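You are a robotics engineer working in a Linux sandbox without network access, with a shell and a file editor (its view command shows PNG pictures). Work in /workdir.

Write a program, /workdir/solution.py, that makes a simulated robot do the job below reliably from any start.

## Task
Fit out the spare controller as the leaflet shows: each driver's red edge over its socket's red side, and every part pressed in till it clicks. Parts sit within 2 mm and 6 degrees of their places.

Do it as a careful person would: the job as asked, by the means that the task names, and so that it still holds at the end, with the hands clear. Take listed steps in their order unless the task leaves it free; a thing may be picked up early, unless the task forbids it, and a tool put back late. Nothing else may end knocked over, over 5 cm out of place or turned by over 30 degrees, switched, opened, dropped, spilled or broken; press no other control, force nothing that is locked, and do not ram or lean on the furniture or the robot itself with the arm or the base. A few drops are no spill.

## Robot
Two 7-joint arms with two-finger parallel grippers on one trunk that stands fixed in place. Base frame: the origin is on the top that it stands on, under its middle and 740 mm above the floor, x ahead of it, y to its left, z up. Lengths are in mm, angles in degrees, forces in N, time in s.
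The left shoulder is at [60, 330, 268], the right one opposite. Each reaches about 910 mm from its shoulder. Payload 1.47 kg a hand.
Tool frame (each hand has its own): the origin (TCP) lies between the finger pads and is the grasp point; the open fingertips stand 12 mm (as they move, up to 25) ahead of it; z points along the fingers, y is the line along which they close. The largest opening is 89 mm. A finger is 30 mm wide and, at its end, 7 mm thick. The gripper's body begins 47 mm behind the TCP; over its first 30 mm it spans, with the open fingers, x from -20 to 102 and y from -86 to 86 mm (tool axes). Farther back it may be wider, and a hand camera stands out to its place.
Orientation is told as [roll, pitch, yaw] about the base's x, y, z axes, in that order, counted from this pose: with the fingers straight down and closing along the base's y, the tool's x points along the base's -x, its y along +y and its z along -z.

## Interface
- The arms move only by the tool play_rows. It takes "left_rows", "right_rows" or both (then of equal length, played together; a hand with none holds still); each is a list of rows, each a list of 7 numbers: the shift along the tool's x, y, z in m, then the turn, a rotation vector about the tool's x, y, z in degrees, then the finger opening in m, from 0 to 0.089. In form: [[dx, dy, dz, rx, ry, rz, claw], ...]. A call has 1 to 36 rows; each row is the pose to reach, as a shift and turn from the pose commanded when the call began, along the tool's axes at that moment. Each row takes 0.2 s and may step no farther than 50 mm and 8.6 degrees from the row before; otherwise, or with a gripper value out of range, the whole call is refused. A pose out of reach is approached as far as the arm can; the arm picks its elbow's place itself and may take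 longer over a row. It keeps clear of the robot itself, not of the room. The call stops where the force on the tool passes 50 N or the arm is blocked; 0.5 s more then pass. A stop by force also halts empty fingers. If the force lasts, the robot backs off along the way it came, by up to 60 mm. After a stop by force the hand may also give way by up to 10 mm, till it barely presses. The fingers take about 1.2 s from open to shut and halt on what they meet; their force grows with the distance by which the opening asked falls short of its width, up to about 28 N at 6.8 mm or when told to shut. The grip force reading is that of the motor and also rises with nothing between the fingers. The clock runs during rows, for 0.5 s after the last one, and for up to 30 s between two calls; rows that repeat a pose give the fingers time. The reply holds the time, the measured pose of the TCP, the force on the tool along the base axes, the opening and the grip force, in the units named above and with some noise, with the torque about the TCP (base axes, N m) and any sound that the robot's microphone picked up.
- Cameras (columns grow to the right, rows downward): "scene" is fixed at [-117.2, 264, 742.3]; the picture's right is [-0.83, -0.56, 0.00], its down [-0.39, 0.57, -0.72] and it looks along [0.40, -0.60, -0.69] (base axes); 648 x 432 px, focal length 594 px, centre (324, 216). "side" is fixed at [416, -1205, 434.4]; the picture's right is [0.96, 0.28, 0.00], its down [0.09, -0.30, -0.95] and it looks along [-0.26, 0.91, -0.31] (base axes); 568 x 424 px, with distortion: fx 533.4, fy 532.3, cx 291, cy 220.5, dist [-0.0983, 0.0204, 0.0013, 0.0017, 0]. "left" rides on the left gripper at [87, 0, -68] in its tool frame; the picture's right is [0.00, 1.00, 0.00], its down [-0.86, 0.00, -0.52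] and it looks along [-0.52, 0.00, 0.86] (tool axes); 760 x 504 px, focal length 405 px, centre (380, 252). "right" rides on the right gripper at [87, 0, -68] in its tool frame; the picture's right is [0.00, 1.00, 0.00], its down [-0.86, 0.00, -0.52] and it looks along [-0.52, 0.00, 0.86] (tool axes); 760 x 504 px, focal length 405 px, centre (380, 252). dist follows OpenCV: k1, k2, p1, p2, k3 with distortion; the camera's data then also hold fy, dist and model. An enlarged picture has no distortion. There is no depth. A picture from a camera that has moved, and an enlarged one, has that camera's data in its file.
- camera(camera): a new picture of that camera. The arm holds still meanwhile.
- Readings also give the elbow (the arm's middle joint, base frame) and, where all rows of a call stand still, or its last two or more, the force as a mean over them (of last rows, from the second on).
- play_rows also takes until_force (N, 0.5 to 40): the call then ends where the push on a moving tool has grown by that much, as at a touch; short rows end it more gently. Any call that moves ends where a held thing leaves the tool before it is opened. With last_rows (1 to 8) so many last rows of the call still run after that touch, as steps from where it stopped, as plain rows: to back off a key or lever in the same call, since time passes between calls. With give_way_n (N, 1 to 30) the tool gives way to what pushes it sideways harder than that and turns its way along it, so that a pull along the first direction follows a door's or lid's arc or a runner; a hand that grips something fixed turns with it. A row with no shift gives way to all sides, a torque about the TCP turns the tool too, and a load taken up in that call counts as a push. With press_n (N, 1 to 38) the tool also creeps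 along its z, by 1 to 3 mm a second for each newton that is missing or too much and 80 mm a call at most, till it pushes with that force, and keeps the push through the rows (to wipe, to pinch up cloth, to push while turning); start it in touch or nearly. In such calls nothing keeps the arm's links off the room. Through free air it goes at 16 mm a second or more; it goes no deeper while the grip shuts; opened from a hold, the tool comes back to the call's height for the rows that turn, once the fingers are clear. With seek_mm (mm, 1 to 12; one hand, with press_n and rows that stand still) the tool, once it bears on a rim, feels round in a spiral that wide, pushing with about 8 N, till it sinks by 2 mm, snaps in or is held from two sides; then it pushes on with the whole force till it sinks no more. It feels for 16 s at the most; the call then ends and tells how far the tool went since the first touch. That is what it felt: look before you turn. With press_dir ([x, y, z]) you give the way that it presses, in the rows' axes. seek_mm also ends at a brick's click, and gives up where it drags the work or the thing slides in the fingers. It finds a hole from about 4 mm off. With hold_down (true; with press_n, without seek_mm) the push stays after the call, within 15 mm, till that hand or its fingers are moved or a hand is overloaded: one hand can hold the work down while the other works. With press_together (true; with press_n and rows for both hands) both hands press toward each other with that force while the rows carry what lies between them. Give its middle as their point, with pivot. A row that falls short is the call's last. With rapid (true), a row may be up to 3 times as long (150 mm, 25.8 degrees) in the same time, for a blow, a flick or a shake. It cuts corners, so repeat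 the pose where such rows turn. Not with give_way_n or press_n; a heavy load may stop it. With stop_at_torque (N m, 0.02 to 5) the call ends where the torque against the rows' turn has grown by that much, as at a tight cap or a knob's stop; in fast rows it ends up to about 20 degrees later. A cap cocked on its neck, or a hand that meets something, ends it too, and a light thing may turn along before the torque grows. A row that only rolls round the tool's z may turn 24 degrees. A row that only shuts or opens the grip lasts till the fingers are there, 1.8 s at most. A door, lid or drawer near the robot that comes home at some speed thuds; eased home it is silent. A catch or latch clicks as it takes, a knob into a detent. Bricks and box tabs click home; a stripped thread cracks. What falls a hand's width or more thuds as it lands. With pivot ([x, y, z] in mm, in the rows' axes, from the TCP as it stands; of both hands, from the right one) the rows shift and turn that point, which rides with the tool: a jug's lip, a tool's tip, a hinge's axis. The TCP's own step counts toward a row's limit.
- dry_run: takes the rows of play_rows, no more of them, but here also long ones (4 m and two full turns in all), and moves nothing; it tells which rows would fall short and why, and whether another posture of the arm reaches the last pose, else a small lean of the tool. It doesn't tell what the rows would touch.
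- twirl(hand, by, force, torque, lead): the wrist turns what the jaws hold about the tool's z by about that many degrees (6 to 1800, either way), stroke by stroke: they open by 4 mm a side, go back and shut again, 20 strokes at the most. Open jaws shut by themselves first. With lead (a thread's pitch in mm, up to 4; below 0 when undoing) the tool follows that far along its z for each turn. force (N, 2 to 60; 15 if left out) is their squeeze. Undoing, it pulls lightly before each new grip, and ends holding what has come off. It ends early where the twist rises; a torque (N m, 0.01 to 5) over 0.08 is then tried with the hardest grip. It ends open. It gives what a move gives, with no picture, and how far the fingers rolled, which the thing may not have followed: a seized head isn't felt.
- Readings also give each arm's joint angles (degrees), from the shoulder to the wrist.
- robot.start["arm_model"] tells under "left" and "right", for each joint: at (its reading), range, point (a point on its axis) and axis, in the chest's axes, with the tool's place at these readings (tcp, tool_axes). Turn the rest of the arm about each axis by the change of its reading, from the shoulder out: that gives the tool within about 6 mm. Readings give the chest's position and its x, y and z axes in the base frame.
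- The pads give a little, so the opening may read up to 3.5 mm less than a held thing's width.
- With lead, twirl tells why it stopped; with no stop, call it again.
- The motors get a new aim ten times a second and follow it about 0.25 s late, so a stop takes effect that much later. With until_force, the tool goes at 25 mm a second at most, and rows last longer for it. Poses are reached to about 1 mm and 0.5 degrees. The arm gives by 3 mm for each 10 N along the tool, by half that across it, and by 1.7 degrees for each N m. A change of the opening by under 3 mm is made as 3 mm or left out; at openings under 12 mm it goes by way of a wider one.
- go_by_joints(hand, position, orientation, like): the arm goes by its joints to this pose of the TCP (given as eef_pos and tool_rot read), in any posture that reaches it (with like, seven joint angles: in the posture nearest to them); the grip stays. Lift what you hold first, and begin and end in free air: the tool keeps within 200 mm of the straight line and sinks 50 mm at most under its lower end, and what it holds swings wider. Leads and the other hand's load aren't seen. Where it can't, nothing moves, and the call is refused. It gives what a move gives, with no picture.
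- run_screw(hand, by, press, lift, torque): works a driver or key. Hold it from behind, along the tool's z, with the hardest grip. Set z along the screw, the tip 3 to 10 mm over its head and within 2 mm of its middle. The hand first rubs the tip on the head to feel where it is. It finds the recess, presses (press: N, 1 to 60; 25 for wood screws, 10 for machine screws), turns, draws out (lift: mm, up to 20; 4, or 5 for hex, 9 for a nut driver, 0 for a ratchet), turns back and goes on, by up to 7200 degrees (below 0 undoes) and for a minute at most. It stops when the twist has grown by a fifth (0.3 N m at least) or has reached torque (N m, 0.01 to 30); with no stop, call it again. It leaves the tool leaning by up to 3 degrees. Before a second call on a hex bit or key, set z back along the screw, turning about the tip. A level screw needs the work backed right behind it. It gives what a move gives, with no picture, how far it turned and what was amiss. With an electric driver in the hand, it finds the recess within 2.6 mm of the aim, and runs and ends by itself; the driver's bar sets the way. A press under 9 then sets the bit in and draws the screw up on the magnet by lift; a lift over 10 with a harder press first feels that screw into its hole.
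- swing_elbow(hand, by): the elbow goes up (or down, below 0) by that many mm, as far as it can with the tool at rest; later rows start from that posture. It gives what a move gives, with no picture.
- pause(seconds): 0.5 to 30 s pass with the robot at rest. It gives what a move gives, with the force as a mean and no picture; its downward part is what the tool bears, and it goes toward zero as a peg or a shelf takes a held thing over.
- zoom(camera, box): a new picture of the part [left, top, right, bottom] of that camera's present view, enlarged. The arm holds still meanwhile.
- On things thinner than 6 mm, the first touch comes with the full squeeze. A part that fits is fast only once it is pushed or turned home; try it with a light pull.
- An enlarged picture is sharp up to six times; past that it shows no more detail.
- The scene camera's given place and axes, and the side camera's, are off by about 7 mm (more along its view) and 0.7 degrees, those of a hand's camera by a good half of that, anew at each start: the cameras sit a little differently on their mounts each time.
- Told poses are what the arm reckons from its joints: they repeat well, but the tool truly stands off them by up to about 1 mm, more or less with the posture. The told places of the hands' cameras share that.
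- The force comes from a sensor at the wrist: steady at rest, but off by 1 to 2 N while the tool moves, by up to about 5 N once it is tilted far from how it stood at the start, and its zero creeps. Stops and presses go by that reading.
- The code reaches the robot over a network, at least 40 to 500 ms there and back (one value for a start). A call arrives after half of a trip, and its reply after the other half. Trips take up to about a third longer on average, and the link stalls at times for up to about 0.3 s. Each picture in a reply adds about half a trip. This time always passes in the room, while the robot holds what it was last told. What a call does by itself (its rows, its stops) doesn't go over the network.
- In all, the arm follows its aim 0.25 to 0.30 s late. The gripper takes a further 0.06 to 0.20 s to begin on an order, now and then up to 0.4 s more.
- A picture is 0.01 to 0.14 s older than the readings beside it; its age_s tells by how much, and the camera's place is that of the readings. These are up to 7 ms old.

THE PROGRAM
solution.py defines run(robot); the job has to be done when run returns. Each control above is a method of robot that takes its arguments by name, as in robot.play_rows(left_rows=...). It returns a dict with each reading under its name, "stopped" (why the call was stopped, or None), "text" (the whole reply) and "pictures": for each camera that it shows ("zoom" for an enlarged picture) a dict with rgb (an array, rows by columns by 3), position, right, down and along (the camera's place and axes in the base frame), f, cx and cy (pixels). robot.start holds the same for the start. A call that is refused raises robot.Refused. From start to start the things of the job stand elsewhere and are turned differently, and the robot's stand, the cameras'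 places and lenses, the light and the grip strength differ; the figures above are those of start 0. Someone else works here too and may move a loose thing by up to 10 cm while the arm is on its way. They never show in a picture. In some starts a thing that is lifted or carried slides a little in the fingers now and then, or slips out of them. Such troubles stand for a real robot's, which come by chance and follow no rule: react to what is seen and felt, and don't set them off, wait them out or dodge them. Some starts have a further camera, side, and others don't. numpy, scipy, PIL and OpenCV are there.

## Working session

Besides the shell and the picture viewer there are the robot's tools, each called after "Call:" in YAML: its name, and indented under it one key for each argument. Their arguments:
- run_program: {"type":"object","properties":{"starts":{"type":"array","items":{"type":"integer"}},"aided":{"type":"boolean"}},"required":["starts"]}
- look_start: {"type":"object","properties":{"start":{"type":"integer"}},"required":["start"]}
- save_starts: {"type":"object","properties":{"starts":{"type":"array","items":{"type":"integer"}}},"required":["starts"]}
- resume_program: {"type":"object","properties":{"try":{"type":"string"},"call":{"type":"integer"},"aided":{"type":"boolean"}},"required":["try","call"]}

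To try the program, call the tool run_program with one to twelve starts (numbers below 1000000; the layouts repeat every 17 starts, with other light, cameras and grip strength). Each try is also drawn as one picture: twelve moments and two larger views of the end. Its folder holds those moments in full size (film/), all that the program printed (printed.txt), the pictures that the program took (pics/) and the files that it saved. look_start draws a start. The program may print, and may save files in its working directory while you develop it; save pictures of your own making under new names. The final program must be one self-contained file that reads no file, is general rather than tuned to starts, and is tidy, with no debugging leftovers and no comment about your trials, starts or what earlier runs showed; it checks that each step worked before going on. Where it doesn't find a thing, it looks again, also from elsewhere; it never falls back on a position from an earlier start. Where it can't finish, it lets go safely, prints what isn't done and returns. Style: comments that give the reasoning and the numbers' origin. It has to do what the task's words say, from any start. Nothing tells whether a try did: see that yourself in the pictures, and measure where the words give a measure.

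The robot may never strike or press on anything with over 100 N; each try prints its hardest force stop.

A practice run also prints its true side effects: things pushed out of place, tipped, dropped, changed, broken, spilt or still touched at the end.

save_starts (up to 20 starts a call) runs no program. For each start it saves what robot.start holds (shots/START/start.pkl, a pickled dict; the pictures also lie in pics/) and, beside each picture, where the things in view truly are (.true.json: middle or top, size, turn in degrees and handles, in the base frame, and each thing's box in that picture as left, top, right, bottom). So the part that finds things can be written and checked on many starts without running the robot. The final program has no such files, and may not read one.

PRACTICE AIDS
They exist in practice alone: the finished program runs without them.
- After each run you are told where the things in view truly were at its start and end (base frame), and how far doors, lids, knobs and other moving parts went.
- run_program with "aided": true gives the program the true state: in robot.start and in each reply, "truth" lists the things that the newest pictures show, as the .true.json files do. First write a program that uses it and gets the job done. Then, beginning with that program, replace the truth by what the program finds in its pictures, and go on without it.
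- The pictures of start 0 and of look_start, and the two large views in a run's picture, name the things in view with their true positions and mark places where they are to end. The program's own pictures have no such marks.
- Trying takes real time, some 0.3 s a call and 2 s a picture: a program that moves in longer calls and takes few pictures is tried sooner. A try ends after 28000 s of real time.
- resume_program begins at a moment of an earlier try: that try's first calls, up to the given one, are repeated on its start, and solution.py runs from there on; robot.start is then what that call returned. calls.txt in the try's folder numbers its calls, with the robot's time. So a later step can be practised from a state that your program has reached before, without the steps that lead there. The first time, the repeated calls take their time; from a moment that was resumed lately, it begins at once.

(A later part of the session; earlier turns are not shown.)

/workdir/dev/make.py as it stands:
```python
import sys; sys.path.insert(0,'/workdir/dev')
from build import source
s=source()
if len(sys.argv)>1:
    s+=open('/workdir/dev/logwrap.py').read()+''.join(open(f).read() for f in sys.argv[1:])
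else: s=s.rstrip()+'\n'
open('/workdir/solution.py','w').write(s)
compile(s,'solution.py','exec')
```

View /workdir/runs/043_start203/film.png

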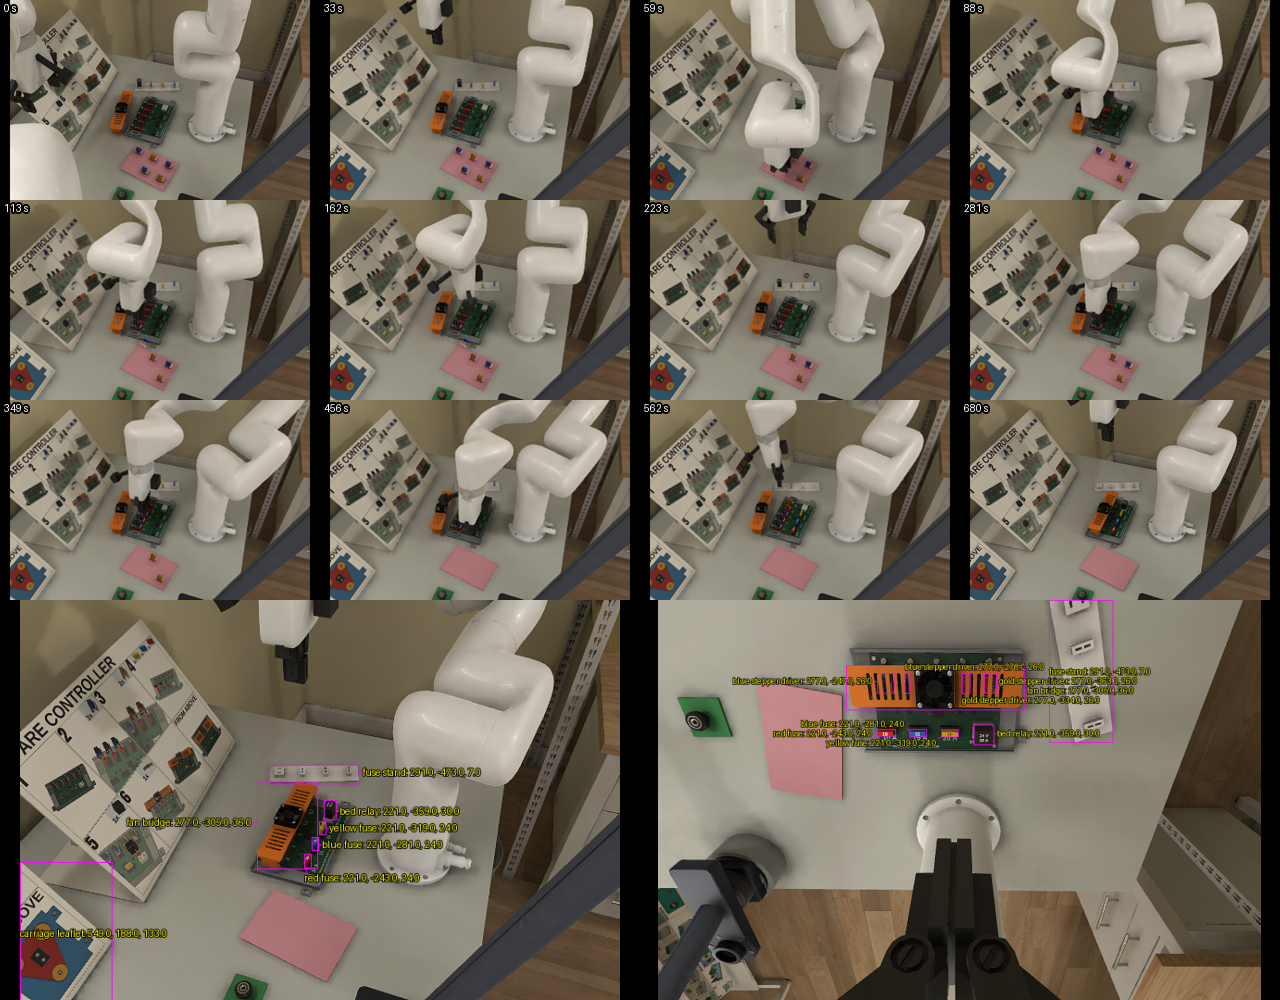

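```bash
cd /workdir && cat src/70_job.py
```

```text
# ---------------------------------------------------------------- the job

SURE = 0.5  # right fits find 0.6 to 0.9 of the edges that they expect, wrong ones less than 0.4
LIKELY = 0.42  # enough for a thing that is known to be there, and may be half hidden
LOOK_RISE = 33.0  # from this far above a grip, the camera sees the whole part in front of the fingers
TABLE_END = -325.0  # along the y of the board, which is screwed down
# Where parts may be put down, in the board's frame. The arm leans far enough for a turn only at y < -535.
END_SPOTS = [(x, y, 0) for y in range(-285, -130, 15) for x in range(-75, 76, 15)]
SIDE_SPOTS = [(x, y, 0) for x in (80, 100) for y in range(-125, 226, 25)]


class Job:
    """What is known of the table, and the steps of the work. A step that fails raises Trouble, and is tried anew."""

    def __init__(self, robot):
        self.hand = Hand(robot)
        self.parts = [Part(*step) for step in LEAFLET]
        self.board = None
        self.white = None  # the table's colour
        self.carried = None  # the part in the fingers
        self.held = None  # its pose in the tool frame
        self.taken_at = None  # the tool's pose when it was gripped
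        self.swerve = 0  # -1, 0 or 1: what hasn't been found is looked for from a little to one side

    def goal(self, part):
        return self.board @ part.seat

    def things(self, but=None):
        """Shapes and poses of the parts at rest."""
        return [(part.shape, self.goal(part) if part.home else part.place)
                for part in self.parts if part is not but and (part.home or part.place is not None)]

    def scenery(self, but):
        """All that is known to stand on the table, but for one part."""
        stand = [(PEDESTAL, part.stand) for part in self.parts if part.stand is not None]
        return [(BOARD, self.board), (TRAY, self.board), *stand, *self.things(but)]

    def on_table(self, point):
        """Whether a point is neither beyond the table's end nor on the arm's foot, which is 68 mm in radius."""
        return apply(inverse(self.board), point)[1] > TABLE_END + 5 and np.linalg.norm((point - COLUMN)[:2]) > 68

    # Looking

    def look_out(self, lookout):
        """A wide picture from one of the lookouts."""
        self.hand.travel([shifted(lookout, [0, 50 * self.swerve, 0])], [lookout])
        self.hand.jaws(0)  # shut fingers hide only the robot's own foot
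        return self.hand.look()

    def find_board(self):
        hand = self.hand
        hand.take_posture(FLIPPED_LEFT)
        hand.calibrate(LOOKOUTS)
        for lookout in LOOKOUTS:
            view = self.look_out(lookout)
            self.white = table_colour(view)
            for guesses in board_guesses(view, self.white):
                board, score = locate(hand.zoom(apply(guesses[0], BOARD.corners), 18), BOARD, guesses, 12,
                                      [3, 3, 3, 1, 1, 6], around=[hand.fingers()])
                if score > SURE and abs(board[2, 3] - BOARD_LEVEL) < 4:  # its height checks the calibration
                    self.board = hand.level(board)
                    return
        raise Trouble("the board is not found")

    def survey(self):
        """Find anew all the parts that should still stand as laid out, from as many lookouts as it takes."""
        loose = [part for part in self.parts if not part.home and part.astray is None]
        for part in loose:
            part.place = None
        for lookout in LOOKOUTS:
            view = self.look_out(lookout)
            # Parts rich in edges come first: a plain fuse half fits a driver of its colour.
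            for kind in sorted(dict.fromkeys(part.kind for part in loose), key=lambda kind: -len(kind.shape.points)):
                self.search(view, kind, [part for part in loose if part.kind is kind and part.place is None])
            if all(part.place is not None for part in loose):
                return

    def search(self, view, kind, wanted):
        """Give the wanted parts the places that fit best."""
        taken, fits = [] if kind is BRIDGE else [(BOARD, self.board), *self.things()], []
        for guesses in part_guesses(view, self.white, kind):
            if sum(score > 0.65 for score, _ in fits) >= len(wanted):
                break
            if self.on_table(guesses[0][:3, 3]) and not any(covers(*thing, guesses[0][:3, 3], 3) for thing in taken):
                place, score = self.identify(kind, guesses, 10)
                if score > SURE + 0.3 * wanted[0].missed_at(place[:3, 3], 6):
                    fits.append((score, place))
                    taken.append((kind.shape, place))
        for part, (_, place) in zip(wanted, sorted(fits, key=lambda fit: -fit[0])):
            self.note_upright(part, place, kind.level)
            part.stand = part.place if kind.loose is not kind.shape else None

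    def note_upright(self, part, place, level):
        """Either way round fits a part with two like ends; take the way that needs the lesser turn."""
        yaw = yaw_of(self.board) + wrap(yaw_of(place) - yaw_of(self.board), part.kind.period)
        part.place = pose([*place[:2, 3], level], turn(z=yaw))

    def identify(self, kind, guesses, radius):
        """Pose and support of an upright part near the guesses, from an enlarged picture."""
        view = self.hand.zoom(apply(guesses[0], kind.loose.corners), radius + 6)
        spread = [3, 3, kind.depth, 0.3, 0.3, 6]
        place, score = locate(view, kind.loose, guesses, radius, spread, around=[self.hand.fingers()])
        return red_way_round([view], kind, place), score

    def examine(self, part, spot):
        """Look for the part, any way up, round a spot."""
        kind = part.kind
        spot = np.array([*spot[:2], 22 if kind is BRIDGE else 12])  # about the height of its middle
        least, within = (0.46, 70) if kind is BRIDGE else (0.55, 28)  # the bridge's rounded corners fit no box
        for _ in range(2):
            views = self.hand.look_round(spot, kind is BRIDGE, 20 * self.swerve)
            place, score = find_lying(views, self.white, kind, spot, self.scenery(part))
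            if score < least:
                return
            aimed_at, spot = spot, apply(place, kind.shape.middle)
            if np.linalg.norm(spot - aimed_at) < within:  # at the pictures' edge too little shows to be sure
                part.place, part.astray = place, spot
                if place[2, 2] > np.cos(np.radians(6)):
                    levels = [level for level in (kind.legs, kind.level) if abs(level - place[2, 3]) < 2]
                    self.note_upright(part, place, [*levels, place[2, 3]][0])
                return

    def hunt(self, part):
        """Examine each patch of the part's colour that no known thing explains, the likeliest first."""
        kind = part.kind
        last = (self.goal(part)[:3, 3] if part.astray is None else part.astray)[:2]
        for lookout in LOOKOUTS:
            view = self.look_out(lookout)
            spots = stray_spots(view, self.white, kind, [self.hand.fingers(), *self.scenery(part)])
            spots.sort(key=lambda spot: np.linalg.norm(spot[:2] - last))
            for spot in itertools.islice((s for s in spots if self.on_table(s) and not part.missed_at(s, 10)), 3):
                part.misses.append(spot)
                with contextlib.suppress(OutOfReach):
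                    self.examine(part, spot)
                if part.place is not None:
                    return

    def find(self, part):
        """Where it was laid out, else where it was last, else anywhere."""
        if part.place is None and part.astray is None:
            self.survey()
        if part.place is None and part.astray is not None:
            self.examine(part, part.astray)
        if part.place is None:
            self.hunt(part)
            part.misses = []
        if part.place is None:
            self.swerve = (self.swerve + 2) % 3 - 1
            raise Hidden("it is not found")

    def measure(self, part, radius):
        """Fit the held part and the board in one picture, so that the camera's errors drop out between them."""
        hand = self.hand
        place = hand.pose @ self.held
        view = hand.zoom(np.r_[apply(place, part.shape.corners), apply(self.goal(part), part.shape.corners)], 14)
        place, score = find_held(view, part.shape, place, hand.fingers(), radius)
        if score < LIKELY:
            raise Trouble("it is not seen in the fingers")
        self.sight_board(view, [(part.shape, place)])
        self.held = inverse(hand.pose) @ place
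        return view

    def sight_board(self, view, around):
        """Fit the board anew, since the arm's own errors change with its posture."""
        board, score = locate(view, BOARD, [self.board], 4, [2, 2, 2, 0.3, 0.3, 0.5],
                              around=[*around, self.hand.fingers(), *self.things()])
        if score > LIKELY:  # it is screwed down, so the last sighting holds where this one is poor
            self.board = board

    def standing(self, part):
        """How high the part stands above its seat, seen from close by; None if it isn't in its holes."""
        goal = self.goal(part)
        view = self.hand.zoom(apply(goal, part.shape.corners), 16)
        self.sight_board(view, [(part.shape, goal)])
        goal, around = self.goal(part), [(BOARD, self.board), self.hand.fingers(), *self.things()]
        fits = [refine([view], part.shape, goal @ pose([0, 0, rise]), [0.15, 0.15, 2, 0.5, 0.5, 0.5], around=around,
                       steps=(0.6, 0.4, 0.3)) for rise in np.arange(0, part.kind.legs)]
        scores = [support([view], part.shape, place, around) for place in fits]
        return (inverse(goal) @ fits[np.argmax(scores)])[2, 3] if max(scores) > SURE else None

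    # Taking and putting down

    def pick(self, part, goal):
        """Take an upright part in a grip, and with the arm in a posture, that can also bring it to `goal`."""
        hand, kind = self.hand, part.kind
        seen, part.place = part.place, None
        part.failures += 1
        hand.jaws(kind.width + 14)
        # Next to the robot's column the wrist has to lean away from it. The way is tried with some room to spare.
        grips = [kind.grip(lean) for lean in (0, 10, 20, 25)]
        way = [shifted(seen, [0, 0, LOOK_RISE]), *[seen @ nudge([-4, 0, -2, 0, 0, off]) for off in (4, -4)],
               raised(seen, CLEAR_LEVEL), raised(goal, CLEAR_LEVEL), shifted(goal, [-2, 0, -8])]
        grip = grips[hand.travel(*[[place @ grip for place in way] for grip in grips])]
        guesses = [seen @ pose(rotation=turn(z=end + off)) for end in range(0, kind.period, 180) for off in (0, -4, 4)]
        place, score = self.identify(kind, guesses, 9)
        if score < SURE:
            part.misses.append(seen[:3, 3])
            raise Trouble("it is no longer where it was seen")
        if gap(place, seen)[1] > 90:
            self.note_upright(part, place, seen[2, 3])
            raise Trouble("its red edge is on the other side")
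        place = pose(place[:3, 3], turn(z=yaw_of(place)))
        hand.move(shifted(place @ grip, [0, 0, LOOK_RISE - 5]))
        self.take(part, place, place @ grip, (kind.width - 2, kind.width + 2))

    def take(self, part, place, tool, widths, sound=0.0):
        """Lower the open fingers round the part, shut them and lift it.

        A grip close to the ground goes up to `sound` mm deeper than planned, to feel where that is."""
        hand = self.hand
        part.place = None
        if not hand.grope(shifted(tool, [0, 0, -sound]), stride=1.5 if sound else 5, force=3 if sound else 5):
            inside = pinched(apply(place, part.shape.points), hand.pose)
            if not sound or not np.any(inside[:, 2] < fingertips(hand.width) - 2.5):
                raise Trouble("the fingers met something on their way down")
            hand.move(shifted(hand.aim, [0, 0, hand.pose[2, 3] - hand.aim[2, 3] + 0.6]))
        hand.jaws(0)
        if not widths[0] < hand.width < widths[1]:
            raise Trouble("the fingers did not close on it")
        # The pads have centred and squared it; its height and its place along them are as seen.
        strayed = (inverse(hand.pose) @ place - inverse(tool) @ place)[:3, 3] * [1, 0, 1]
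        self.carried, self.held = part, squared(part.shape, shifted(inverse(tool) @ place, strayed))
        hand.holding, hand.load = hand.width + 1, apply(self.held, part.shape.corners)
        self.taken_at, part.failures, part.firm = hand.pose, 0, False
        hand.move(shifted(hand.aim, [0, 0, 12]), stride=3)

    def let_go(self):
        """Open a little, so as not to brush the neighbours, and rise to where the camera sees the part."""
        hand = self.hand
        self.carried.astray, self.carried = apply(hand.pose @ self.held, self.carried.shape.middle), None
        hand.play([between(hand.aim, hand.pose, 0.8)])  # take off the load first
        hand.jaws(hand.width + 9)
        hand.move(shifted(hand.aim, [0, 0, LOOK_RISE]), stride=10)

    def berths(self, part, rotation, avoid=()):
        """Free places on the table for a part turned so, with room for its next grip; nearest the board first."""
        kind, relief = part.kind, Relief([*self.scenery(part), *avoid])
        square = square_rests(kind, pose(rotation=rotation), self.board)[0]
        place, later = (resting(kind.shape, way) for way in (rotation, square))
        lying = square[2, 2] < 0.7
        tool, width = grip_from_side(kind, later) if lying else (later @ kind.grip(), kind.width)
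        points, hand = apply(place, kind.shape.points), apply(tool, hand_points(width + 26))
        spots = apply(self.board, END_SPOTS + ([] if lying else SIDE_SPOTS)) * [1, 1, 0]
        for spot in sorted(spots, key=lambda spot: np.linalg.norm(spot - self.board[:3, 3])):
            if ((spot[1] < -535 or not lying) and apply(inverse(self.board), points + spot)[:, 1].min() > TABLE_END + 12
                    and relief.apart(points + spot) > (12 if kind is BRIDGE else 22) and relief.room(hand + spot) > 1):
                yield shifted(place, spot)

    def put_down(self, part, rotations, avoid=()):
        """Lower the held part onto a free piece of the table, turned in the first of these ways that is in reach."""
        hand, relief = self.hand, Relief(self.scenery(part))
        tools, opened = [], hand_points(hand.width + 9)
        for rotation in rotations:
            options = [place @ inverse(self.held) for place in self.berths(part, rotation, avoid)]
            # Leaning fingers may reach the table before the part does.
            options = [shifted(tool, [0, 0, max(0, -apply(tool, opened)[:, 2].min())]) for tool in options]
            tools += [tool for tool in options if relief.room(apply(tool, opened)) > 1][:9:4]
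        if not tools:
            raise Trouble("there is no room to put it down")
        hand.travel(*[[shifted(tool, [0, 0, rise]) for rise in (10, -4)] for tool in tools])
< truncated lines 261-273 >
...aw_of(place) - yaw_of(self.board))) < 60 and part.failures < 2
                and Relief(self.scenery(part)).room(hand) > 0)

    def turnable(self, part):
        """Whether the part lies at the table's end, facing the right way, with room for a grip from the side."""
        place, kind = part.place, part.kind
        x, y, _ = apply(place, kind.shape.middle)
        rest = square_rests(kind, place, self.board)[0]
        skew = turn_of(place[:3, :3] @ rest.T)
        if rest[2, 2] > 0.7 or abs(skew[2]) > 12 or np.linalg.norm(skew[:2]) > 20 or not (175 < x < 380 and y < -525):
            return False
        tool, width = grip_from_side(kind, place)
        return (apply(place, kind.shape.points)[:, 2].min() < 2
                and Relief(self.scenery(part)).room(apply(tool, hand_points(width + 14))) > 0)

    def in_holes(self, part):
        """Whether the part, as last seen, stands with its legs in their holes."""
        off = inverse(self.goal(part)) @ part.place
        return (np.linalg.norm(off[:2, 3]) < 2.5 and off[2, 3] < part.kind.legs - 1 and off[2, 2] > 0.985
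                and abs(wrap(yaw_of(off), part.kind.period)) < 8)

    def fetch(self, part):
        """Take the part from above as it lies, and put it down facing the way that its next step needs."""
        hand, place, relief = self.hand, part.place, Relief(self.scenery(part))
        grips = grips_from_above(part.shape, place, relief, yaw_of(self.board))
        rests = square_rests(part.kind, place, self.board)
        makeshifts = [between(place, pose(rotation=rests[0]), 0.5)[:3, :3], place[:3, :3]]
        wanted, others = ([berth for way in ways for berth in itertools.islice(self.berths(part, way), 1)]
                          for ways in (rests, makeshifts))
        part.place = None
        if not grips or not wanted + others:
            raise Hidden("the fingers find no room round it")
        tried = part.failures % len(grips)
        grips = grips[tried:] + grips[:tried]  # what has just failed would fail again
        part.failures += 1
        if part.astray[1] < -525:
            self.face_end(part.astray)
        # Best is a grip that can also put it down as wanted; else it is turned the rest of the way at a second go.
        tool, opening = self.approach(place, (grips[:4], wanted), (grips[:4], others), (grips[4:12], wanted + others),
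                                      (grips, [place]))
        hand.jaws(opening)
        self.take(part, place, tool, (3, opening - 1), sound=0.7)
        lying = hand.pose @ self.held
        self.put_down(part, [*rests, between(lying, pose(rotation=rests[0]), 0.5)[:3, :3], lying[:3, :3]])

    def approach(self, place, *groups):
        """Go above the first grip that can bring a part from `place` to a berth; each group is grips and berths."""
        for grips, berths in groups:
            plans = list(itertools.product(berths, grips))
            ways = [[shifted(tool, [0, 0, 45]), shifted(tool, [0, 0, -2]), raised(tool, 90), raised(end, 90), end]
                    for berth, (tool, _) in plans for end in [berth @ inverse(place) @ tool]]
            if ways:
                with contextlib.suppress(OutOfReach):
                    return plans[self.hand.travel(*ways)][1]
        raise OutOfReach("it is out of reach")

    def face_end(self, spot):
        """Bring the arm into the posture in which it works at the table's end."""
        over = upright(*spot[:2], 200, 260)
        self.hand.take_posture(PLAIN)
        self.hand.swing(over, SIDEWAYS)

    def turn_up(self, part):
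        """Give the part a quarter turn, and put it down for its next grip; a fuse can't stand, and stays held."""
        hand, kind, place = self.hand, part.kind, part.place
        if place[2, 0] < -0.7 and kind.period == 180:
            place = place @ pose(rotation=turn(z=180))  # its x then points to the camera, as in the usual grip
        tool, width = grip_from_side(kind, place)
        part.place = None
        self.face_end(part.astray)
        hand.jaws(width + 14)
        hand.travel([shifted(tool, [0, 0, 45]), shifted(tool, [0, 0, -2])])
        self.take(part, place, tool, (width - 3, width + 3), sound=1.5 if tool[2, 3] < 25 else 0.0)
        tilt = np.degrees(np.arccos(place[2, 2]))
        turned = turn(*-tool[:3, 1] * (90 if tilt > 135 else min(tilt, MOST_TURN))) @ (tool @ self.held)[:3, :3]
        if tilt > 135:
            self.put_down(part, [turned])
        elif kind.stands:
            off = wrap(yaw_of(self.board) - yaw_of(turned), kind.period)
            self.put_down(part, [turn(z=off) @ turned, turned])

    def bring_up(self, part):
        """Get the part ready for the usual grip, or into the fingers, or find it in its holes."""
        for _ in range(8):
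            self.find(part)
            if self.in_holes(part) or self.handy(part):
                return
            if part.astray is None:  # seen only from afar so far
                part.astray, part.place = part.place[:3, 3], None
            elif self.turnable(part):
                self.turn_up(part)
            else:
                self.fetch(part)
            if self.hand.holding:
                return
        raise Trouble("it can't be stood up")

    def make_way(self, uncover):
        """Move the bridge if it is in the way of the seats yet to be filled, or to `uncover` what may lie under it."""
        bridge = self.parts[-1]
        self.find(bridge)
        there = [(bridge.shape, bridge.place)]
        seats = [part.seat[:3, 3] + [x, 0, 0] for part in self.parts[:-1] if not part.home for x in (-10, 10)]
        if not uncover and Relief(there).apart(apply(self.board, seats)) > 17:
            return
        if not self.handy(bridge):
            return self.bring_up(bridge)
        square, avoid = turn(z=yaw_of(self.board)), there if uncover else []
        berth = next(self.berths(bridge, square, avoid), None)
        if berth is None:
            raise Trouble("there is no room to put the bridge aside")
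        self.pick(bridge, berth)
        self.put_down(bridge, [square], avoid)

    def make_ready(self, part):
        """Find the part, clear its way and stand it up. If it twice can't be got at, the bridge may be on top of it."""
        try:
            self.find(part)
            if part.kind is not BRIDGE:
                self.make_way(uncover=False)
            self.bring_up(part)
        except Hidden:
            part.hidden += 1
            if part.hidden == 2 and part.kind is not BRIDGE:
                self.make_way(uncover=True)
            raise

    # Inserting

    def carry_to(self, place):
        """The tool's pose that brings the held part's origin to that of `place`, without turning the tool."""
        return pose(place[:3, 3] - self.hand.pose[:3, :3] @ self.held[:3, 3], self.hand.aim[:3, :3])

    def offset(self, part):
        """The held part's pose, counted from its seat."""
        return inverse(self.goal(part)) @ self.hand.pose @ self.held

    def hover(self, part):
        """Hold the part square to the board, its legs 12 mm over their holes."""
        hand = self.hand
        above = pose([0, 0, part.kind.legs + 12])
        for _ in range(3):
            self.measure(part, 4)
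            if np.linalg.norm(turn_of(self.offset(part)) * [1, 1, 2 if part.kind is BRIDGE else 1]) < 0.8:
                return
            hand.move(self.goal(part) @ above @ inverse(self.held), stride=10)

    def feel(self, part):
        """Rest the legs on the rim of their holes and look.

        A picture tells where along a ray the part is only roughly, but the touch gives its height exactly."""
        hand, kind = self.hand, part.kind
        down, zero = -self.board[:3, 2], hand.force
        hand.move(self.carry_to(self.goal(part) @ pose([0, kind.aside, kind.legs + 5])), stride=10)
        if hand.move(self.carry_to(self.goal(part) @ pose([0, kind.aside, kind.legs - 6])), stride=1.2, until_force=3):
            raise Trouble("its legs did not meet the socket")
        hand.push(down, 0.8, 2.5, zero)
        view = self.measure(part, 1)
        place = hand.pose @ self.held
        ray = place[:3, 3] - view.eye
        excess = self.offset(part)[2, 3] - kind.legs
        if abs(excess) > 4:
            raise Trouble("it met something other than its socket")
        self.held = inverse(hand.pose) @ shifted(place, ray * excess / (ray @ down))

    def enter(self, part, shift):
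        """Lower the legs into their holes and push as hard as the grip allows. Tells whether they went in.

        Legs that found the holes' mouths sink over 1 mm under 7 N; on the rim they don't sink at all."""
        hand, legs = self.hand, part.kind.legs
        down, clicks = -self.board[:3, 2], hand.clicks
        hand.move(shifted(hand.aim, -4 * down))
        hand.move(self.carry_to(self.goal(part) @ pose([shift, 0, legs + 2.5])))
        zero = hand.force
        hand.move(self.carry_to(self.goal(part) @ pose([shift, 0, 1.5])), stride=1, until_force=5)
        # Parts begin to slide between the pads at about 23 N; tight slots yield to less while the part is rocked.
        for force, rock in [(6, 0), (13, 0), (17, 0.7), (20, 0.7)] + [(20, 1.0)] * 2 + [(20, 1.3)] * 3:
            depth = legs - self.offset(part)[2, 3]
            if force > 6 and depth < 0.6:
                return False
            if rock and depth < 3.2:
                hand.rock(rock)
            if hand.clicks == clicks:
                hand.push(down, 1.2, force, zero)
            if hand.clicks > clicks:
                hand.play([shifted(hand.aim, 1.5 * down)] * 2)  # the click comes just before the seat
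                return True
        rise = self.standing(part) or self.offset(part)[2, 3]  # only a picture tells a slide in the fingers
        return rise < legs - 2.3  # with less in its holes, a part falls over when let go

    def insert(self, part):
        """Bring the held part into its holes, and let go once it stands in them."""
        hand, kind = self.hand, part.kind
        hand.travel([self.goal(part) @ pose([0, 0, rise]) @ inverse(self.held) for rise in (kind.legs + 12, -3)])
        clicks = hand.clicks
        for shift in (0, 0, 0.7, -0.7, 1.4, -1.4, 2.1, -2.1):  # x, across the camera's view, is the least sure
            self.hover(part)
            self.feel(part)
            if self.enter(part, shift):
                part.firm = hand.clicks > clicks
                return self.let_go()
            self.back_off(12)
        raise Trouble("its legs do not go in")

    def back_off(self, by):
        hand = self.hand
        hand.move(shifted(hand.aim, hand.pose[:3, 3] - hand.aim[:3, 3] + [0, 0, by]), stride=5)

    def press(self, part):
        """Push on the part's top with shut fingertips; a catch takes 35 N at the most."""
        hand, kind = self.hand, part.kind
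        over = self.goal(part) @ upright(0, 0, kind.top + fingertips(0))
        down = -self.board[:3, 2]
        hand.jaws(0)
        hand.travel([shifted(over, -10 * down), shifted(over, 8 * down)])
        zero = hand.force
        hand.move(shifted(over, 4 * down), stride=1.5, until_force=4)
        hand.push(down, 1.5, 38, zero)
        if hand.force[2] - zero[2] < 30:
            hand.play([shifted(hand.aim, 1.5 * down)] * 2)  # the click comes just before the seat
        part.firm = True
        hand.move(shifted(over, -12 * down), stride=6)
        hand.move(shifted(self.goal(part) @ kind.grip(), -LOOK_RISE * down))

    def send_home(self, part):
        """Press till the part has clicked or borne the full force, and a picture shows it on its seat."""
        for _ in range(4):
            rise = self.standing(part)
            if rise is None:
                raise Trouble("it is not seen in its holes")
            if rise < 0.7 and part.firm:
                part.home = True
                return
            self.press(part)
        raise Trouble("it does not go home")

    # The whole job

    def fit(self, part):
        """One go at getting a part home, from whatever state it is in."""
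        hand = self.hand
        if self.board is None:
            self.find_board()
        self.make_ready(part)
        if not hand.holding and self.in_holes(part):
            rise, part.place = (inverse(self.goal(part)) @ part.place)[2, 3], None
            part.home = part.firm and rise < 1
            self.press(part)
        else:
            if not hand.holding:
                self.pick(part, self.goal(part))
            try:
                self.insert(part)
            except Trouble:
                if not hand.holding:
                    raise
                self.back_off(25)  # a second go in the same grip costs less than a new grip
                self.insert(part)
        if not part.home:
            self.send_home(part)

    def regain(self):
        """After a trouble, get the hand clear and empty."""
        hand, part = self.hand, self.carried
        if hand.holding:
            self.back_off(25)
            place = hand.pose @ self.held
            return self.put_down(part, [*square_rests(part.kind, place, self.board), place[:3, :3]])
        if part is not None:
            part.astray, self.carried = hand.pose[:3, 3], None
        hand.jaws(min(max(hand.width + 5, hand.opening), 89))
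        self.back_off(25)

    def abandon(self):
        """Lower what can't be put down properly where it was taken from, or else onto whatever is under it."""
        hand = self.hand
        if not hand.holding:
            return self.regain()
        with contextlib.suppress(OutOfReach):
            hand.travel([shifted(self.taken_at, [0, 0, 12])])
        hand.grope(shifted(hand.aim, [0, 0, -hand.aim[2, 3]]), stride=3, force=3)
        self.let_go()

    def attempt(self, what, step, *arguments):
        """Tells whether a step ran through."""
        try:
            step(*arguments)
        except (Trouble, self.hand.robot.Refused, ValueError) as trouble:  # the last: a fit with nothing to go by
            print(f"{what}: {trouble}")
            return False
        return True

    def run(self):
        self.attempt("parking the left hand", park_left, self.hand.robot)
        for part in self.parts:
            for _ in range(16):  # a part that has fallen into a narrow place may take several goes
                if self.attempt(part.name, self.fit, part):
                    break
                for way_out in (self.regain, self.abandon, self.abandon):
                    if self.attempt(part.name, way_out):
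                        break
            if not part.home:
                break  # the leaflet's order allows no later step
        self.attempt("drawing back", self.hand.retire)


def run(robot):
    job = Job(robot)
    job.run()
    left = [part.name for part in job.parts if not part.home]
    print("Not done: " + ", ".join(left) if left else "All ten parts are pressed home.")
```

```bash
cd /workdir && python3 dev/make.py dev/trace.py && wc -l solution.py && cat dev/lg.sh && cat src/40_hand.py
```

```text
1929 solution.py
# sh dev/lg.sh log.txt FROM TO [width]: compact log between two call numbers
awk -v a=$2 -v b=$3 '/^#[0-9]+ /{n=substr($1,2)+0} n>=a&&n<=b' $1 | sed -E "s/ T=\[[^]]*\]//; s/ g=[-0-9.]*//; s/ t=[0-9.]*//; s/ stop=None//; s/\{'right_rows': '([0-9]+)x\.\.\[[^]]*\]'/{\1/; s/\[?\"right joints allow[^\"]*\",? ?\]?//; s/play_rows //; s/right hand would fall short: //; s/every row is in reach/ok/; s/ +/ /g; s/\(right hand\): the force on the tool changed by as much as was asked; the commanded.*/TOUCH/; s/go_by_joints \{[^}]*\}/JOINTS/" | cut -c1-${4:-170}
# ---------------------------------------------------------------- the hand

class Trouble(Exception):
    """A step did not work; the message says what was seen or felt."""


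class OutOfReach(Trouble):
    """No posture of the arm reaches a pose."""


class Hidden(Trouble):
    """Eyes or fingers can't get at a part."""


def upright(x, y, z, yaw=180.0):
    """A tool pose with the fingers down. At a yaw of 180 the camera is on the side away from the robot's column."""
    return tool_pose([x, y, z], [0, 0, yaw])


COLUMN = np.array([60.0, -330.0, 0.0])  # the right arm's foot
HUB = upright(260, -330, 330)  # free air in front of the right shoulder, higher than the leaflet
CLEAR_LEVEL = 56.0  # 10 mm above the tallest thing in the way, the fitted relay; carried low, a part can't fall far
# Joint angles at the hub. With the wrist flipped the hand comes 100 mm nearer to the robot's column than without;
# the first flip serves best to the left of the column, its mirror image to the right.
FLIPPED_LEFT, FLIPPED_RIGHT = [66, -37, -35, 126, 159, -86, -142], [-66, -37, 35, 126, -159, -86, 142]
PLAIN = [0, -56, 0, 142, 0, 94, 0]
HAND_CORNERS = (102, 25, -47), (113, 25, -81), (20, 86, -47), (-20, 86, -47)  # camera and links, in the tool frame
UNFOLDED = tool_pose([492, -330, 554], [0, 55, 180]), [0, -40, 0, 125, 0, 40, 0]  # leads to each of the three


def fingertips(opening):
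    """How far the tips stand ahead of the TCP: 55 mm links swing them from 12 (open) to 25 mm."""
    return np.sqrt(55.0 ** 2 - (opening / 2 - 9.0) ** 2) - 30.0


def finger_shape(opening):
    """Pad, plate and rib of each finger, in the tool frame."""
    layers = (29.5, 0, 2.3, (-38.1, -1)), (30.5, 2.3, 7.2, (-39.1, -1.6)), (18, 7.2, 13.4, (-75, -12))
    return Shape([box("finger", width, outer - inner, fingertips(opening) + np.array(heights),
                      (0, side * (opening + inner + outer) / 2))
                  for side in (-1, 1) for width, inner, outer, heights in layers])


def hand_points(opening):
    """Points that fill the room the hand takes, the gap between the fingers included, in the tool frame."""
    tips, half = fingertips(opening), opening / 2
    blocks = (((-15.3, 15.3), half + 7.2, (tips - 12, tips), 2.5),  # fingertips
              ((-15.3, 15.3), half + 13.4, (tips - 39, tips - 12), 5),  # fingers with their ribs
              ((-20, 20), half + 41.5, (-77, tips - 39), 9),  # links
              ((20, 113), 25, (-95, -47), 9),  # camera
              ((-42, 42), 60, (-260, -77), 14))  # motor and wrist
    grids = [np.meshgrid(*[np.linspace(a, b, int((b - a) / step) + 2) for a, b in (x, (-y, y), z)])
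             for x, y, z, step in blocks]
    return np.concatenate([np.reshape(grid, (3, -1)).T for grid in grids])


def over_leaflet(place, load=np.empty((0, 3))):
    """The height of the TCP at which the hand and its load clear the leaflet by 10 mm.

    The leaflet stands behind the work, its foot at x = 414 at the nearest, and rises by 265 mm over 193."""
    corners = apply(place, np.r_[load, [[x, s * y, z] for x, y, z in HAND_CORNERS for s in (-1, 1)]])
    return place[2, 3] + ((corners[:, 0] - 414) * 265 / 193 - corners[:, 2]).max() + 10


def between(a, b, share):
    return pose(a[:3, 3] + share * (b[:3, 3] - a[:3, 3]), a[:3, :3] @ turn(*share * turn_of(inverse(a) @ b)))


def raised(place, level):
    return shifted(place, [0, 0, max(level - place[2, 3], 0)])


def park_left(robot):
    """The idle left hand hangs where the right arm may have to reach: draw it up and back, before its own shoulder."""
    at = tool_pose(robot.start["left_eef_pos"], robot.start["left_tool_rot"])
    shift = apply(inverse(at), [350, 300, 380]) / 1000
    robot.play_rows(left_rows=[[*map(float, shift * step / 16), 0, 0, 0, 0.089] for step in range(1, 17)])


class Hand:
    """The right hand and its camera.

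    Each arrival scatters by about 0.25 mm and 0.25 degrees round the commanded pose. So moves start from
    the commanded pose (`aim`); chasing the measured one (`pose`) would add one scatter to the next."""

    def __init__(self, robot):
        self.robot = robot
        self.clicks = 0
        self.release()
        self.read(robot.start)
        self.aim, self.opening = self.pose, min(self.width, 89.0)
        told = robot.start["pictures"]["right"]
        axes = Rotation.from_matrix(np.array([told["right"], told["down"], told["along"]]).T).as_matrix()
        self.lens = View(told, pose(told["position"], axes))
        self.lens_on_tool = inverse(self.pose) @ self.lens.place

    def read(self, reply):
        self.pose = tool_pose(reply["right_eef_pos"], reply["right_tool_rot"])
        self.width, self.roll = reply["right_width"], reply["right_joint angles"][-1]
        self.force = np.array(reply["right_contact_force"])
        self.clicks += any(word in str(reply.get("heard")) for word in ("snap", "click"))
        return reply

    # Moving

    def rows(self, places):
        """Poses as the robot takes them: counted from the commanded pose, in the tool's axes."""
        rows, last = [], np.zeros(3)
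        for offset in inverse(self.aim) @ np.array(places):
            by = turn_of(offset)  # past half a circle it has to count on, not start again from the other side
            last = min(by, by * (1 - 360 / max(np.linalg.norm(by), 1)), key=lambda by: np.linalg.norm(by - last))
            rows.append([*map(float, offset[:3, 3] / 1000), *map(float, last), self.opening / 1000])
        return rows

    def play(self, places, **options):
        reply = self.read(self.robot.play_rows(right_rows=self.rows(places), **options))
        if "out of reach" in reply["text"]:
            reply["stopped"], self.aim = "out of reach", self.pose
        elif "now the measured one" in str(reply["stopped"]):
            self.aim = self.pose
        elif reply["stopped"]:
            # The commanded pose stays on the rows' line, as far along as the tool got.
            line = [between(a, b, s) for a, b in zip([self.aim, *places], places) for s in np.linspace(0, 1, 11)]
            self.aim = min(line, key=lambda place: sum(gap(place, self.pose)))
        else:
            self.aim = places[-1]
        return reply

    def move(self, *targets, stride=40.0, **options):
        """Along straight lines through the targets, `stride` mm a row. Tells whether it got there unstopped."""
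        places = []
        for a, b in zip([self.aim, *targets], targets):
            distance, angle = gap(a, b)
            count = int(max(distance / stride, angle / 7.5)) + 1
            places += [between(a, b, step / count) for step in range(1, count + 1)]
        for first in range(0, len(places), 22):  # 22 rows turn by less than half a circle
            stopped = self.play(places[first:first + 22], **options)["stopped"]
            if stopped:
                break
        distance, angle = gap(self.aim, self.pose)
        self.aim = shifted(self.aim, (self.pose - self.aim)[:3, 3] * (1 if distance > 2.5 else 0.25))
        if angle > 0.6:
            self.aim = pose(self.aim[:3, 3], self.pose[:3, :3])
        self.check_hold()
        return not stopped

    def grope(self, target, stride, force):
        """Toward the target till something touches. Tells whether it got there.

        In motion the force reading errs by 2 N or so; a stop counts as a touch only if a further go gains nothing."""
        for _ in range(8):
            before = self.pose
            if self.move(target, stride=stride, until_force=force):
                return True
            if gap(before, self.pose)[0] < 1:
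                break
        return False

    def check_hold(self):
        """Fingers that have shut by a further 3 mm have lost their part."""
        if self.holding and self.width < self.holding - 4:
            self.release()
            raise Trouble("it slipped out of the fingers")

    def release(self):
        """Note that the fingers are empty. `holding` is the width of what they hold, `load` its corners."""
        self.holding, self.load = 0.0, np.empty((0, 3))

    def safe_level(self, place):
        """The height of the TCP at which fingers and load, turned as in this pose, pass over everything."""
        hang = np.r_[30, -self.load @ place[2, :3]].max()
        return max(CLEAR_LEVEL + hang, over_leaflet(place, self.load))

    def push(self, way, step, limit, zero):
        """Press on along `way` till the force is `limit` N above `zero`, or something clicks.

        The arm gives 3 mm for each 10 N, so steps set the force more finely than a stop that comes 0.25 s late.
        Under load it also strays sideways; each step yields to most of that side force (1.5 mm for 10 N)."""
        clicks = self.clicks
        for _ in range(int((0.3 * limit + 8) / step)):
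            load = self.force - zero
            if -load @ way >= limit or self.clicks > clicks:
                break
            self.play([shifted(self.aim, way * step + 0.1 * (load - way * (load @ way)))] * 2)

    def rock(self, radius):
        """Circle once under load: that works legs down a hole's mouth, where friction would hold them."""
        self.play([shifted(self.aim, radius * turn(z=angle)[:, 0]) for angle in range(0, 420, 60)] + [self.aim] * 2)

    def jaws(self, opening):
        self.opening = float(opening)
        self.release()
        self.play([self.aim])

    def reaches(self, *places):
        try:
            return "every row is in reach" in self.robot.dry_run(right_rows=self.rows(places))["text"]
        except self.robot.Refused:
            return False

    def swing(self, place, joints):
        try:
            self.read(self.robot.go_by_joints(hand="right", position=place[:3, 3].tolist(),
                                              orientation=tool_rpy(place).tolist(), like=joints))
        except self.robot.Refused:
            return False
        self.aim = self.pose
        self.check_hold()
        return True

    def take_posture(self, joints):
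        """Change the arm's posture at the hub, where the swing can meet nothing."""
        self.retire()
        if not self.swing(HUB, joints) and self.swing(*UNFOLDED) and not self.swing(HUB, joints):
            self.swing(HUB, PLAIN)

    def unwound(self, places):
        """The places, with one put in where the last joint, good for 175 degrees each way, has to turn the long way."""
        way, roll = [], self.roll
        for a, b in zip([self.aim, *places], places):
            by = turn_of(inverse(a) @ b)[2]
            if abs(by) > 30 and abs(roll + by) > 165:
                halfway = between(a, b, 0.5) @ pose(rotation=turn(z=180))
                way.append(raised(halfway, self.safe_level(halfway)))
                by -= 360 * np.sign(by)
            way.append(b)
            roll += by
        return way

    def route(self, goal, *later):
        """Poses that lead up and across to above `goal`, if they, the goal and the later poses are in reach."""
        level = max(self.safe_level(self.aim), self.safe_level(goal), min(self.aim[2, 3], goal[2, 3]))
        short = [raised(self.aim, level), raised(goal, level), goal, *later]
        if self.reaches(*short):
            return short[:2]
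        long = self.unwound(short)
        return self.unwound(short[:2]) if len(long) > len(short) and self.reaches(*long) else None

    def travel(self, *choices):
        """Go up, across and down to the first pose of a choice, all of whose poses are in reach. Tells which.

        Where none is, the arm tries again from the hub, in one posture after another."""
        flips = [FLIPPED_LEFT, FLIPPED_RIGHT][::1 if choices[0][0][1, 3] > HUB[1, 3] else -1]
        for posture in (None, *flips, PLAIN):
            if posture:
                self.take_posture(posture)
            for index, (goal, *later) in enumerate(choices):
                route, clear = self.route(goal, *later), raised(goal, over_leaflet(goal, self.load))
                if route:
                    arrived = self.move(*route, clear, stride=20.0 if self.holding else 40.0)
                    if arrived and clear[2, 3] > goal[2, 3]:
                        arrived = self.grope(goal, stride=4, force=4)  # the leaflet may be in the way
                    if not arrived:
                        raise Trouble("the arm was stopped on its way")
                    return index
        raise OutOfReach("it is out of reach")

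    def retire(self):
        self.move(raised(self.aim, self.safe_level(self.aim) + 20), pose(HUB[:3, 3], self.aim[:3, :3]))

    # Looking

    def fingers(self):
        return finger_shape(self.width - (1.1 if self.holding else 0)), self.pose  # squeezed pads sink 0.55 mm each

    def look(self):
        picture = self.robot.camera(camera="right")["pictures"]["right"]
        return View(picture, self.pose @ self.lens_on_tool)

    def zoom(self, points, margin):
        """An enlarged picture that holds these points and so many mm around them."""
        self.lens.place = self.pose @ self.lens_on_tool
        pixels, room = self.lens.project(points), margin * self.lens.scale(points)[:, None]
        low, high = (pixels - room).min(0), (pixels + room).max(0)
        half = self.lens.size / 2 * np.clip(((high - low) / self.lens.size).max(), 1 / 6, 1)
        middle = np.clip((low + high) / 2, half, self.lens.size - half)
        reply = self.robot.zoom(camera="right", box=[float(v) for v in (*(middle - half), *(middle + half))])
        return View(reply["pictures"]["zoom"], self.lens.place)

    def look_round(self, spot, large, swerve):
        """Three enlarged pictures of a spot: from nearly above, and from either side; all turned by `swerve`."""
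        azimuth = np.degrees(np.arctan2(*(spot - COLUMN)[1::-1]))
        frame = pose([*spot[:2], 0], turn(z=np.clip(azimuth, -70, 70) + swerve))
        self.jaws(80)
        views = []
        # The camera stands 87 mm ahead of the TCP and looks back.
        for x, y, z in (((25, 0, 210), (35, 100, 210), (35, -100, 210)) if large else
                        ((-65, 0, 110), (-25, 85, 110), (-25, -85, 110))):
            places = [frame @ upright(x + farther, y, z) for farther in range(0, 126, 25)]
            self.travel(*[[raised(place, over_leaflet(place))] for place in places])
            views.append(self.zoom(np.array([spot]), 110 if large else 30))
        return views

    def calibrate(self, lookouts):
        """The camera sits off its told place, typically by 5 mm along its view and 2.5 mm across it.

        The open fingers show how. They are so near that each such shift changes their look, and needs its own guess."""
        self.jaws(89)
        best = 0.0
        for lookout in lookouts:
            self.travel([lookout])
            view, (shape, place) = self.look(), self.fingers()
            axes = view.place[:3, :3]
            for x, y in itertools.product((0, -7, 7), repeat=2):
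                guesses = [shifted(place, axes @ [x, y, depth]) for depth in range(-28, 29, 2)]
                seen, score = locate(view, shape, guesses, 10, [4, 4, 4, 0.2, 0.2, 0.2], axes)
                if score > best:
                    best, self.lens_on_tool = score, inverse(seen) @ view.place
                if score > 0.62:
                    return

    def level(self, flat):
        """Take out the camera's tilt, given the seen pose of something that lies level. Tells its true pose."""
        tilt = np.cross(flat[:3, 2], [0, 0, 1])
        about_tool = pose(self.pose[:3, 3], turn(*np.degrees(tilt))) @ pose(-self.pose[:3, 3])
        self.lens_on_tool = inverse(self.pose) @ about_tool @ self.pose @ self.lens_on_tool
        return about_tool @ flat
```

Call:
run_program:
  starts: [203,209]

```text
start 203: the program ran to its end; ended at 511 s after 421 calls; force stops 0; side effects: none; picture: runs/044_start203/film.png
truly, at the start (base frame, mm): blue stepper driver middle [138.0, -142.0, 16.0], turned -100.0 degrees; blue stepper driver middle [198.0, -102.0, 16.0], turned -100.0 degrees; blue stepper driver middle [241.0, -160.0, 16.0], turned -100.0 degrees; gold stepper driver middle [189.0, -151.0, 16.0], turned -100.0 degrees; gold stepper driver middle [147.0, -93.0, 16.0], turned -100.0 degrees; red fuse middle [313.0, -465.0, 15.0], turned -70.0 degrees; blue fuse middle [226.0, -497.0, 15.0], turned -70.0 degrees; yellow fuse middle [270.0, -481.0, 15.0], turned -70.0 degrees; bed relay middle [356.0, -450.0, 22.0], turned -70.0 degrees; fan bridge middle [358.0, -294.0, 22.0], turned -79.0 degrees; controller leaflet middle [561.0, -298.0, 133.0], turned -85.0 degrees; carriage wheel middle [230.0, -12.0, 17.0], turned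 -90.0 degrees; carriage leaflet middle [549.0, 188.0, 133.0], turned -90.0 degrees; wheel stand middle [230.0, -12.0, 9.0], turned -90.0 degrees; antistatic mat middle [194.0, -127.0, 2.0], turned -100.0 degrees; thumb nut middle [266.0, 160.0, 41.0], turned -90.0 degrees
truly, at the end (base frame, mm): blue stepper driver middle [277.0, -305.0, 26.0], turned -90.0 degrees; blue stepper driver middle [277.0, -247.0, 26.0], turned -90.0 degrees; blue stepper driver middle [277.0, -276.0, 26.0], turned -90.0 degrees; gold stepper driver middle [277.0, -334.0, 26.0], turned -90.0 degrees; gold stepper driver middle [277.0, -363.0, 26.0], turned -90.0 degrees; red fuse middle [221.0, -243.0, 24.0], turned -90.0 degrees; blue fuse middle [221.0, -281.0, 24.0], turned -90.0 degrees; yellow fuse middle [221.0, -319.0, 24.0], turned -90.0 degrees; bed relay middle [221.0, -359.0, 30.0], turned -90.0 degrees; fan bridge middle [277.0, -305.0, 36.0], turned -90.0 degrees; thumb nut middle [266.0, 216.0, 41.0], turned -90.0 degrees; fuse stand middle [291.0, -473.0, 7.0], turned -70.0 degrees; carriage leaflet middle [549.0, 188.0, 133.0], turned -90.0 degrees; thumb nut middle [266.0, 160.0, 41.0], turned -90.0 degrees; front plate middle [236.0, 188.0, 38.0], turned -90.0 degrees; thumb nut middle [205.0, 188.0, 41.0], turned -90.0 degrees
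All ten parts are pressed home.

start 209: the program ran to its end; ended at 479 s after 388 calls; force stops 0; side effects: none; picture: runs/044_start209/film.png
truly, at the start (base frame, mm): blue stepper driver middle [134.0, -230.0, 16.0], turned -101.0 degrees; blue stepper driver middle [194.0, -191.0, 16.0], turned -101.0 degrees; blue stepper driver middle [236.0, -250.0, 16.0], turned -101.0 degrees; gold stepper driver middle [185.0, -240.0, 16.0], turned -101.0 degrees; gold stepper driver middle [143.0, -181.0, 16.0], turned -101.0 degrees; red fuse middle [234.0, -578.0, 15.0], turned -86.0 degrees; blue fuse middle [142.0, -585.0, 15.0], turned -86.0 degrees; yellow fuse middle [188.0, -582.0, 15.0], turned -86.0 degrees; bed relay middle [280.0, -575.0, 22.0], turned -86.0 degrees; fan bridge middle [342.0, -405.0, 22.0], turned -90.0 degrees; carriage leaflet middle [549.0, 88.0, 133.0], turned -90.0 degrees; thumb nut middle [266.0, 60.0, 41.0], turned -90.0 degrees; carriage wheel middle [266.0, 60.0, 19.0], turned -90.0 degrees; thumb nut middle [266.0, 116.0, 41.0], turned -90.0 degrees; front plate middle [236.0, 88.0, 38.0], turned -90.0 degrees; carriage wheel middle [230.0, -112.0, 17.0], turned -90.0 degrees
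truly, at the end (base frame, mm): blue stepper driver middle [277.0, -405.0, 26.0], turned -90.0 degrees; blue stepper driver middle [277.0, -347.0, 26.0], turned -89.0 degrees; blue stepper driver middle [277.0, -376.0, 26.0], turned -90.0 degrees; gold stepper driver middle [277.0, -463.0, 26.0], turned -90.0 degrees; gold stepper driver middle [277.0, -434.0, 26.0], turned -90.0 degrees; red fuse middle [221.0, -343.0, 24.0], turned -90.0 degrees; blue fuse middle [221.0, -381.0, 24.0], turned -90.0 degrees; yellow fuse middle [221.0, -419.0, 24.0], turned -90.0 degrees; bed relay middle [221.0, -459.0, 30.0], turned -90.0 degrees; fan bridge middle [277.0, -405.0, 36.0], turned -90.0 degrees; antistatic mat middle [190.0, -216.0, 2.0], turned -101.0 degrees; controller leaflet middle [512.0, -480.0, 133.0], turned -92.0 degrees; carriage wheel middle [230.0, -112.0, 17.0], turned -90.0 degrees; thumb nut middle [266.0, 116.0, 41.0], turned -90.0 degrees; wheel stand middle [230.0, -112.0, 9.0], turned -90.0 degrees; carriage leaflet middle [549.0, 88.0, 133.0], turned -90.0 degrees
All ten parts are pressed home.
```

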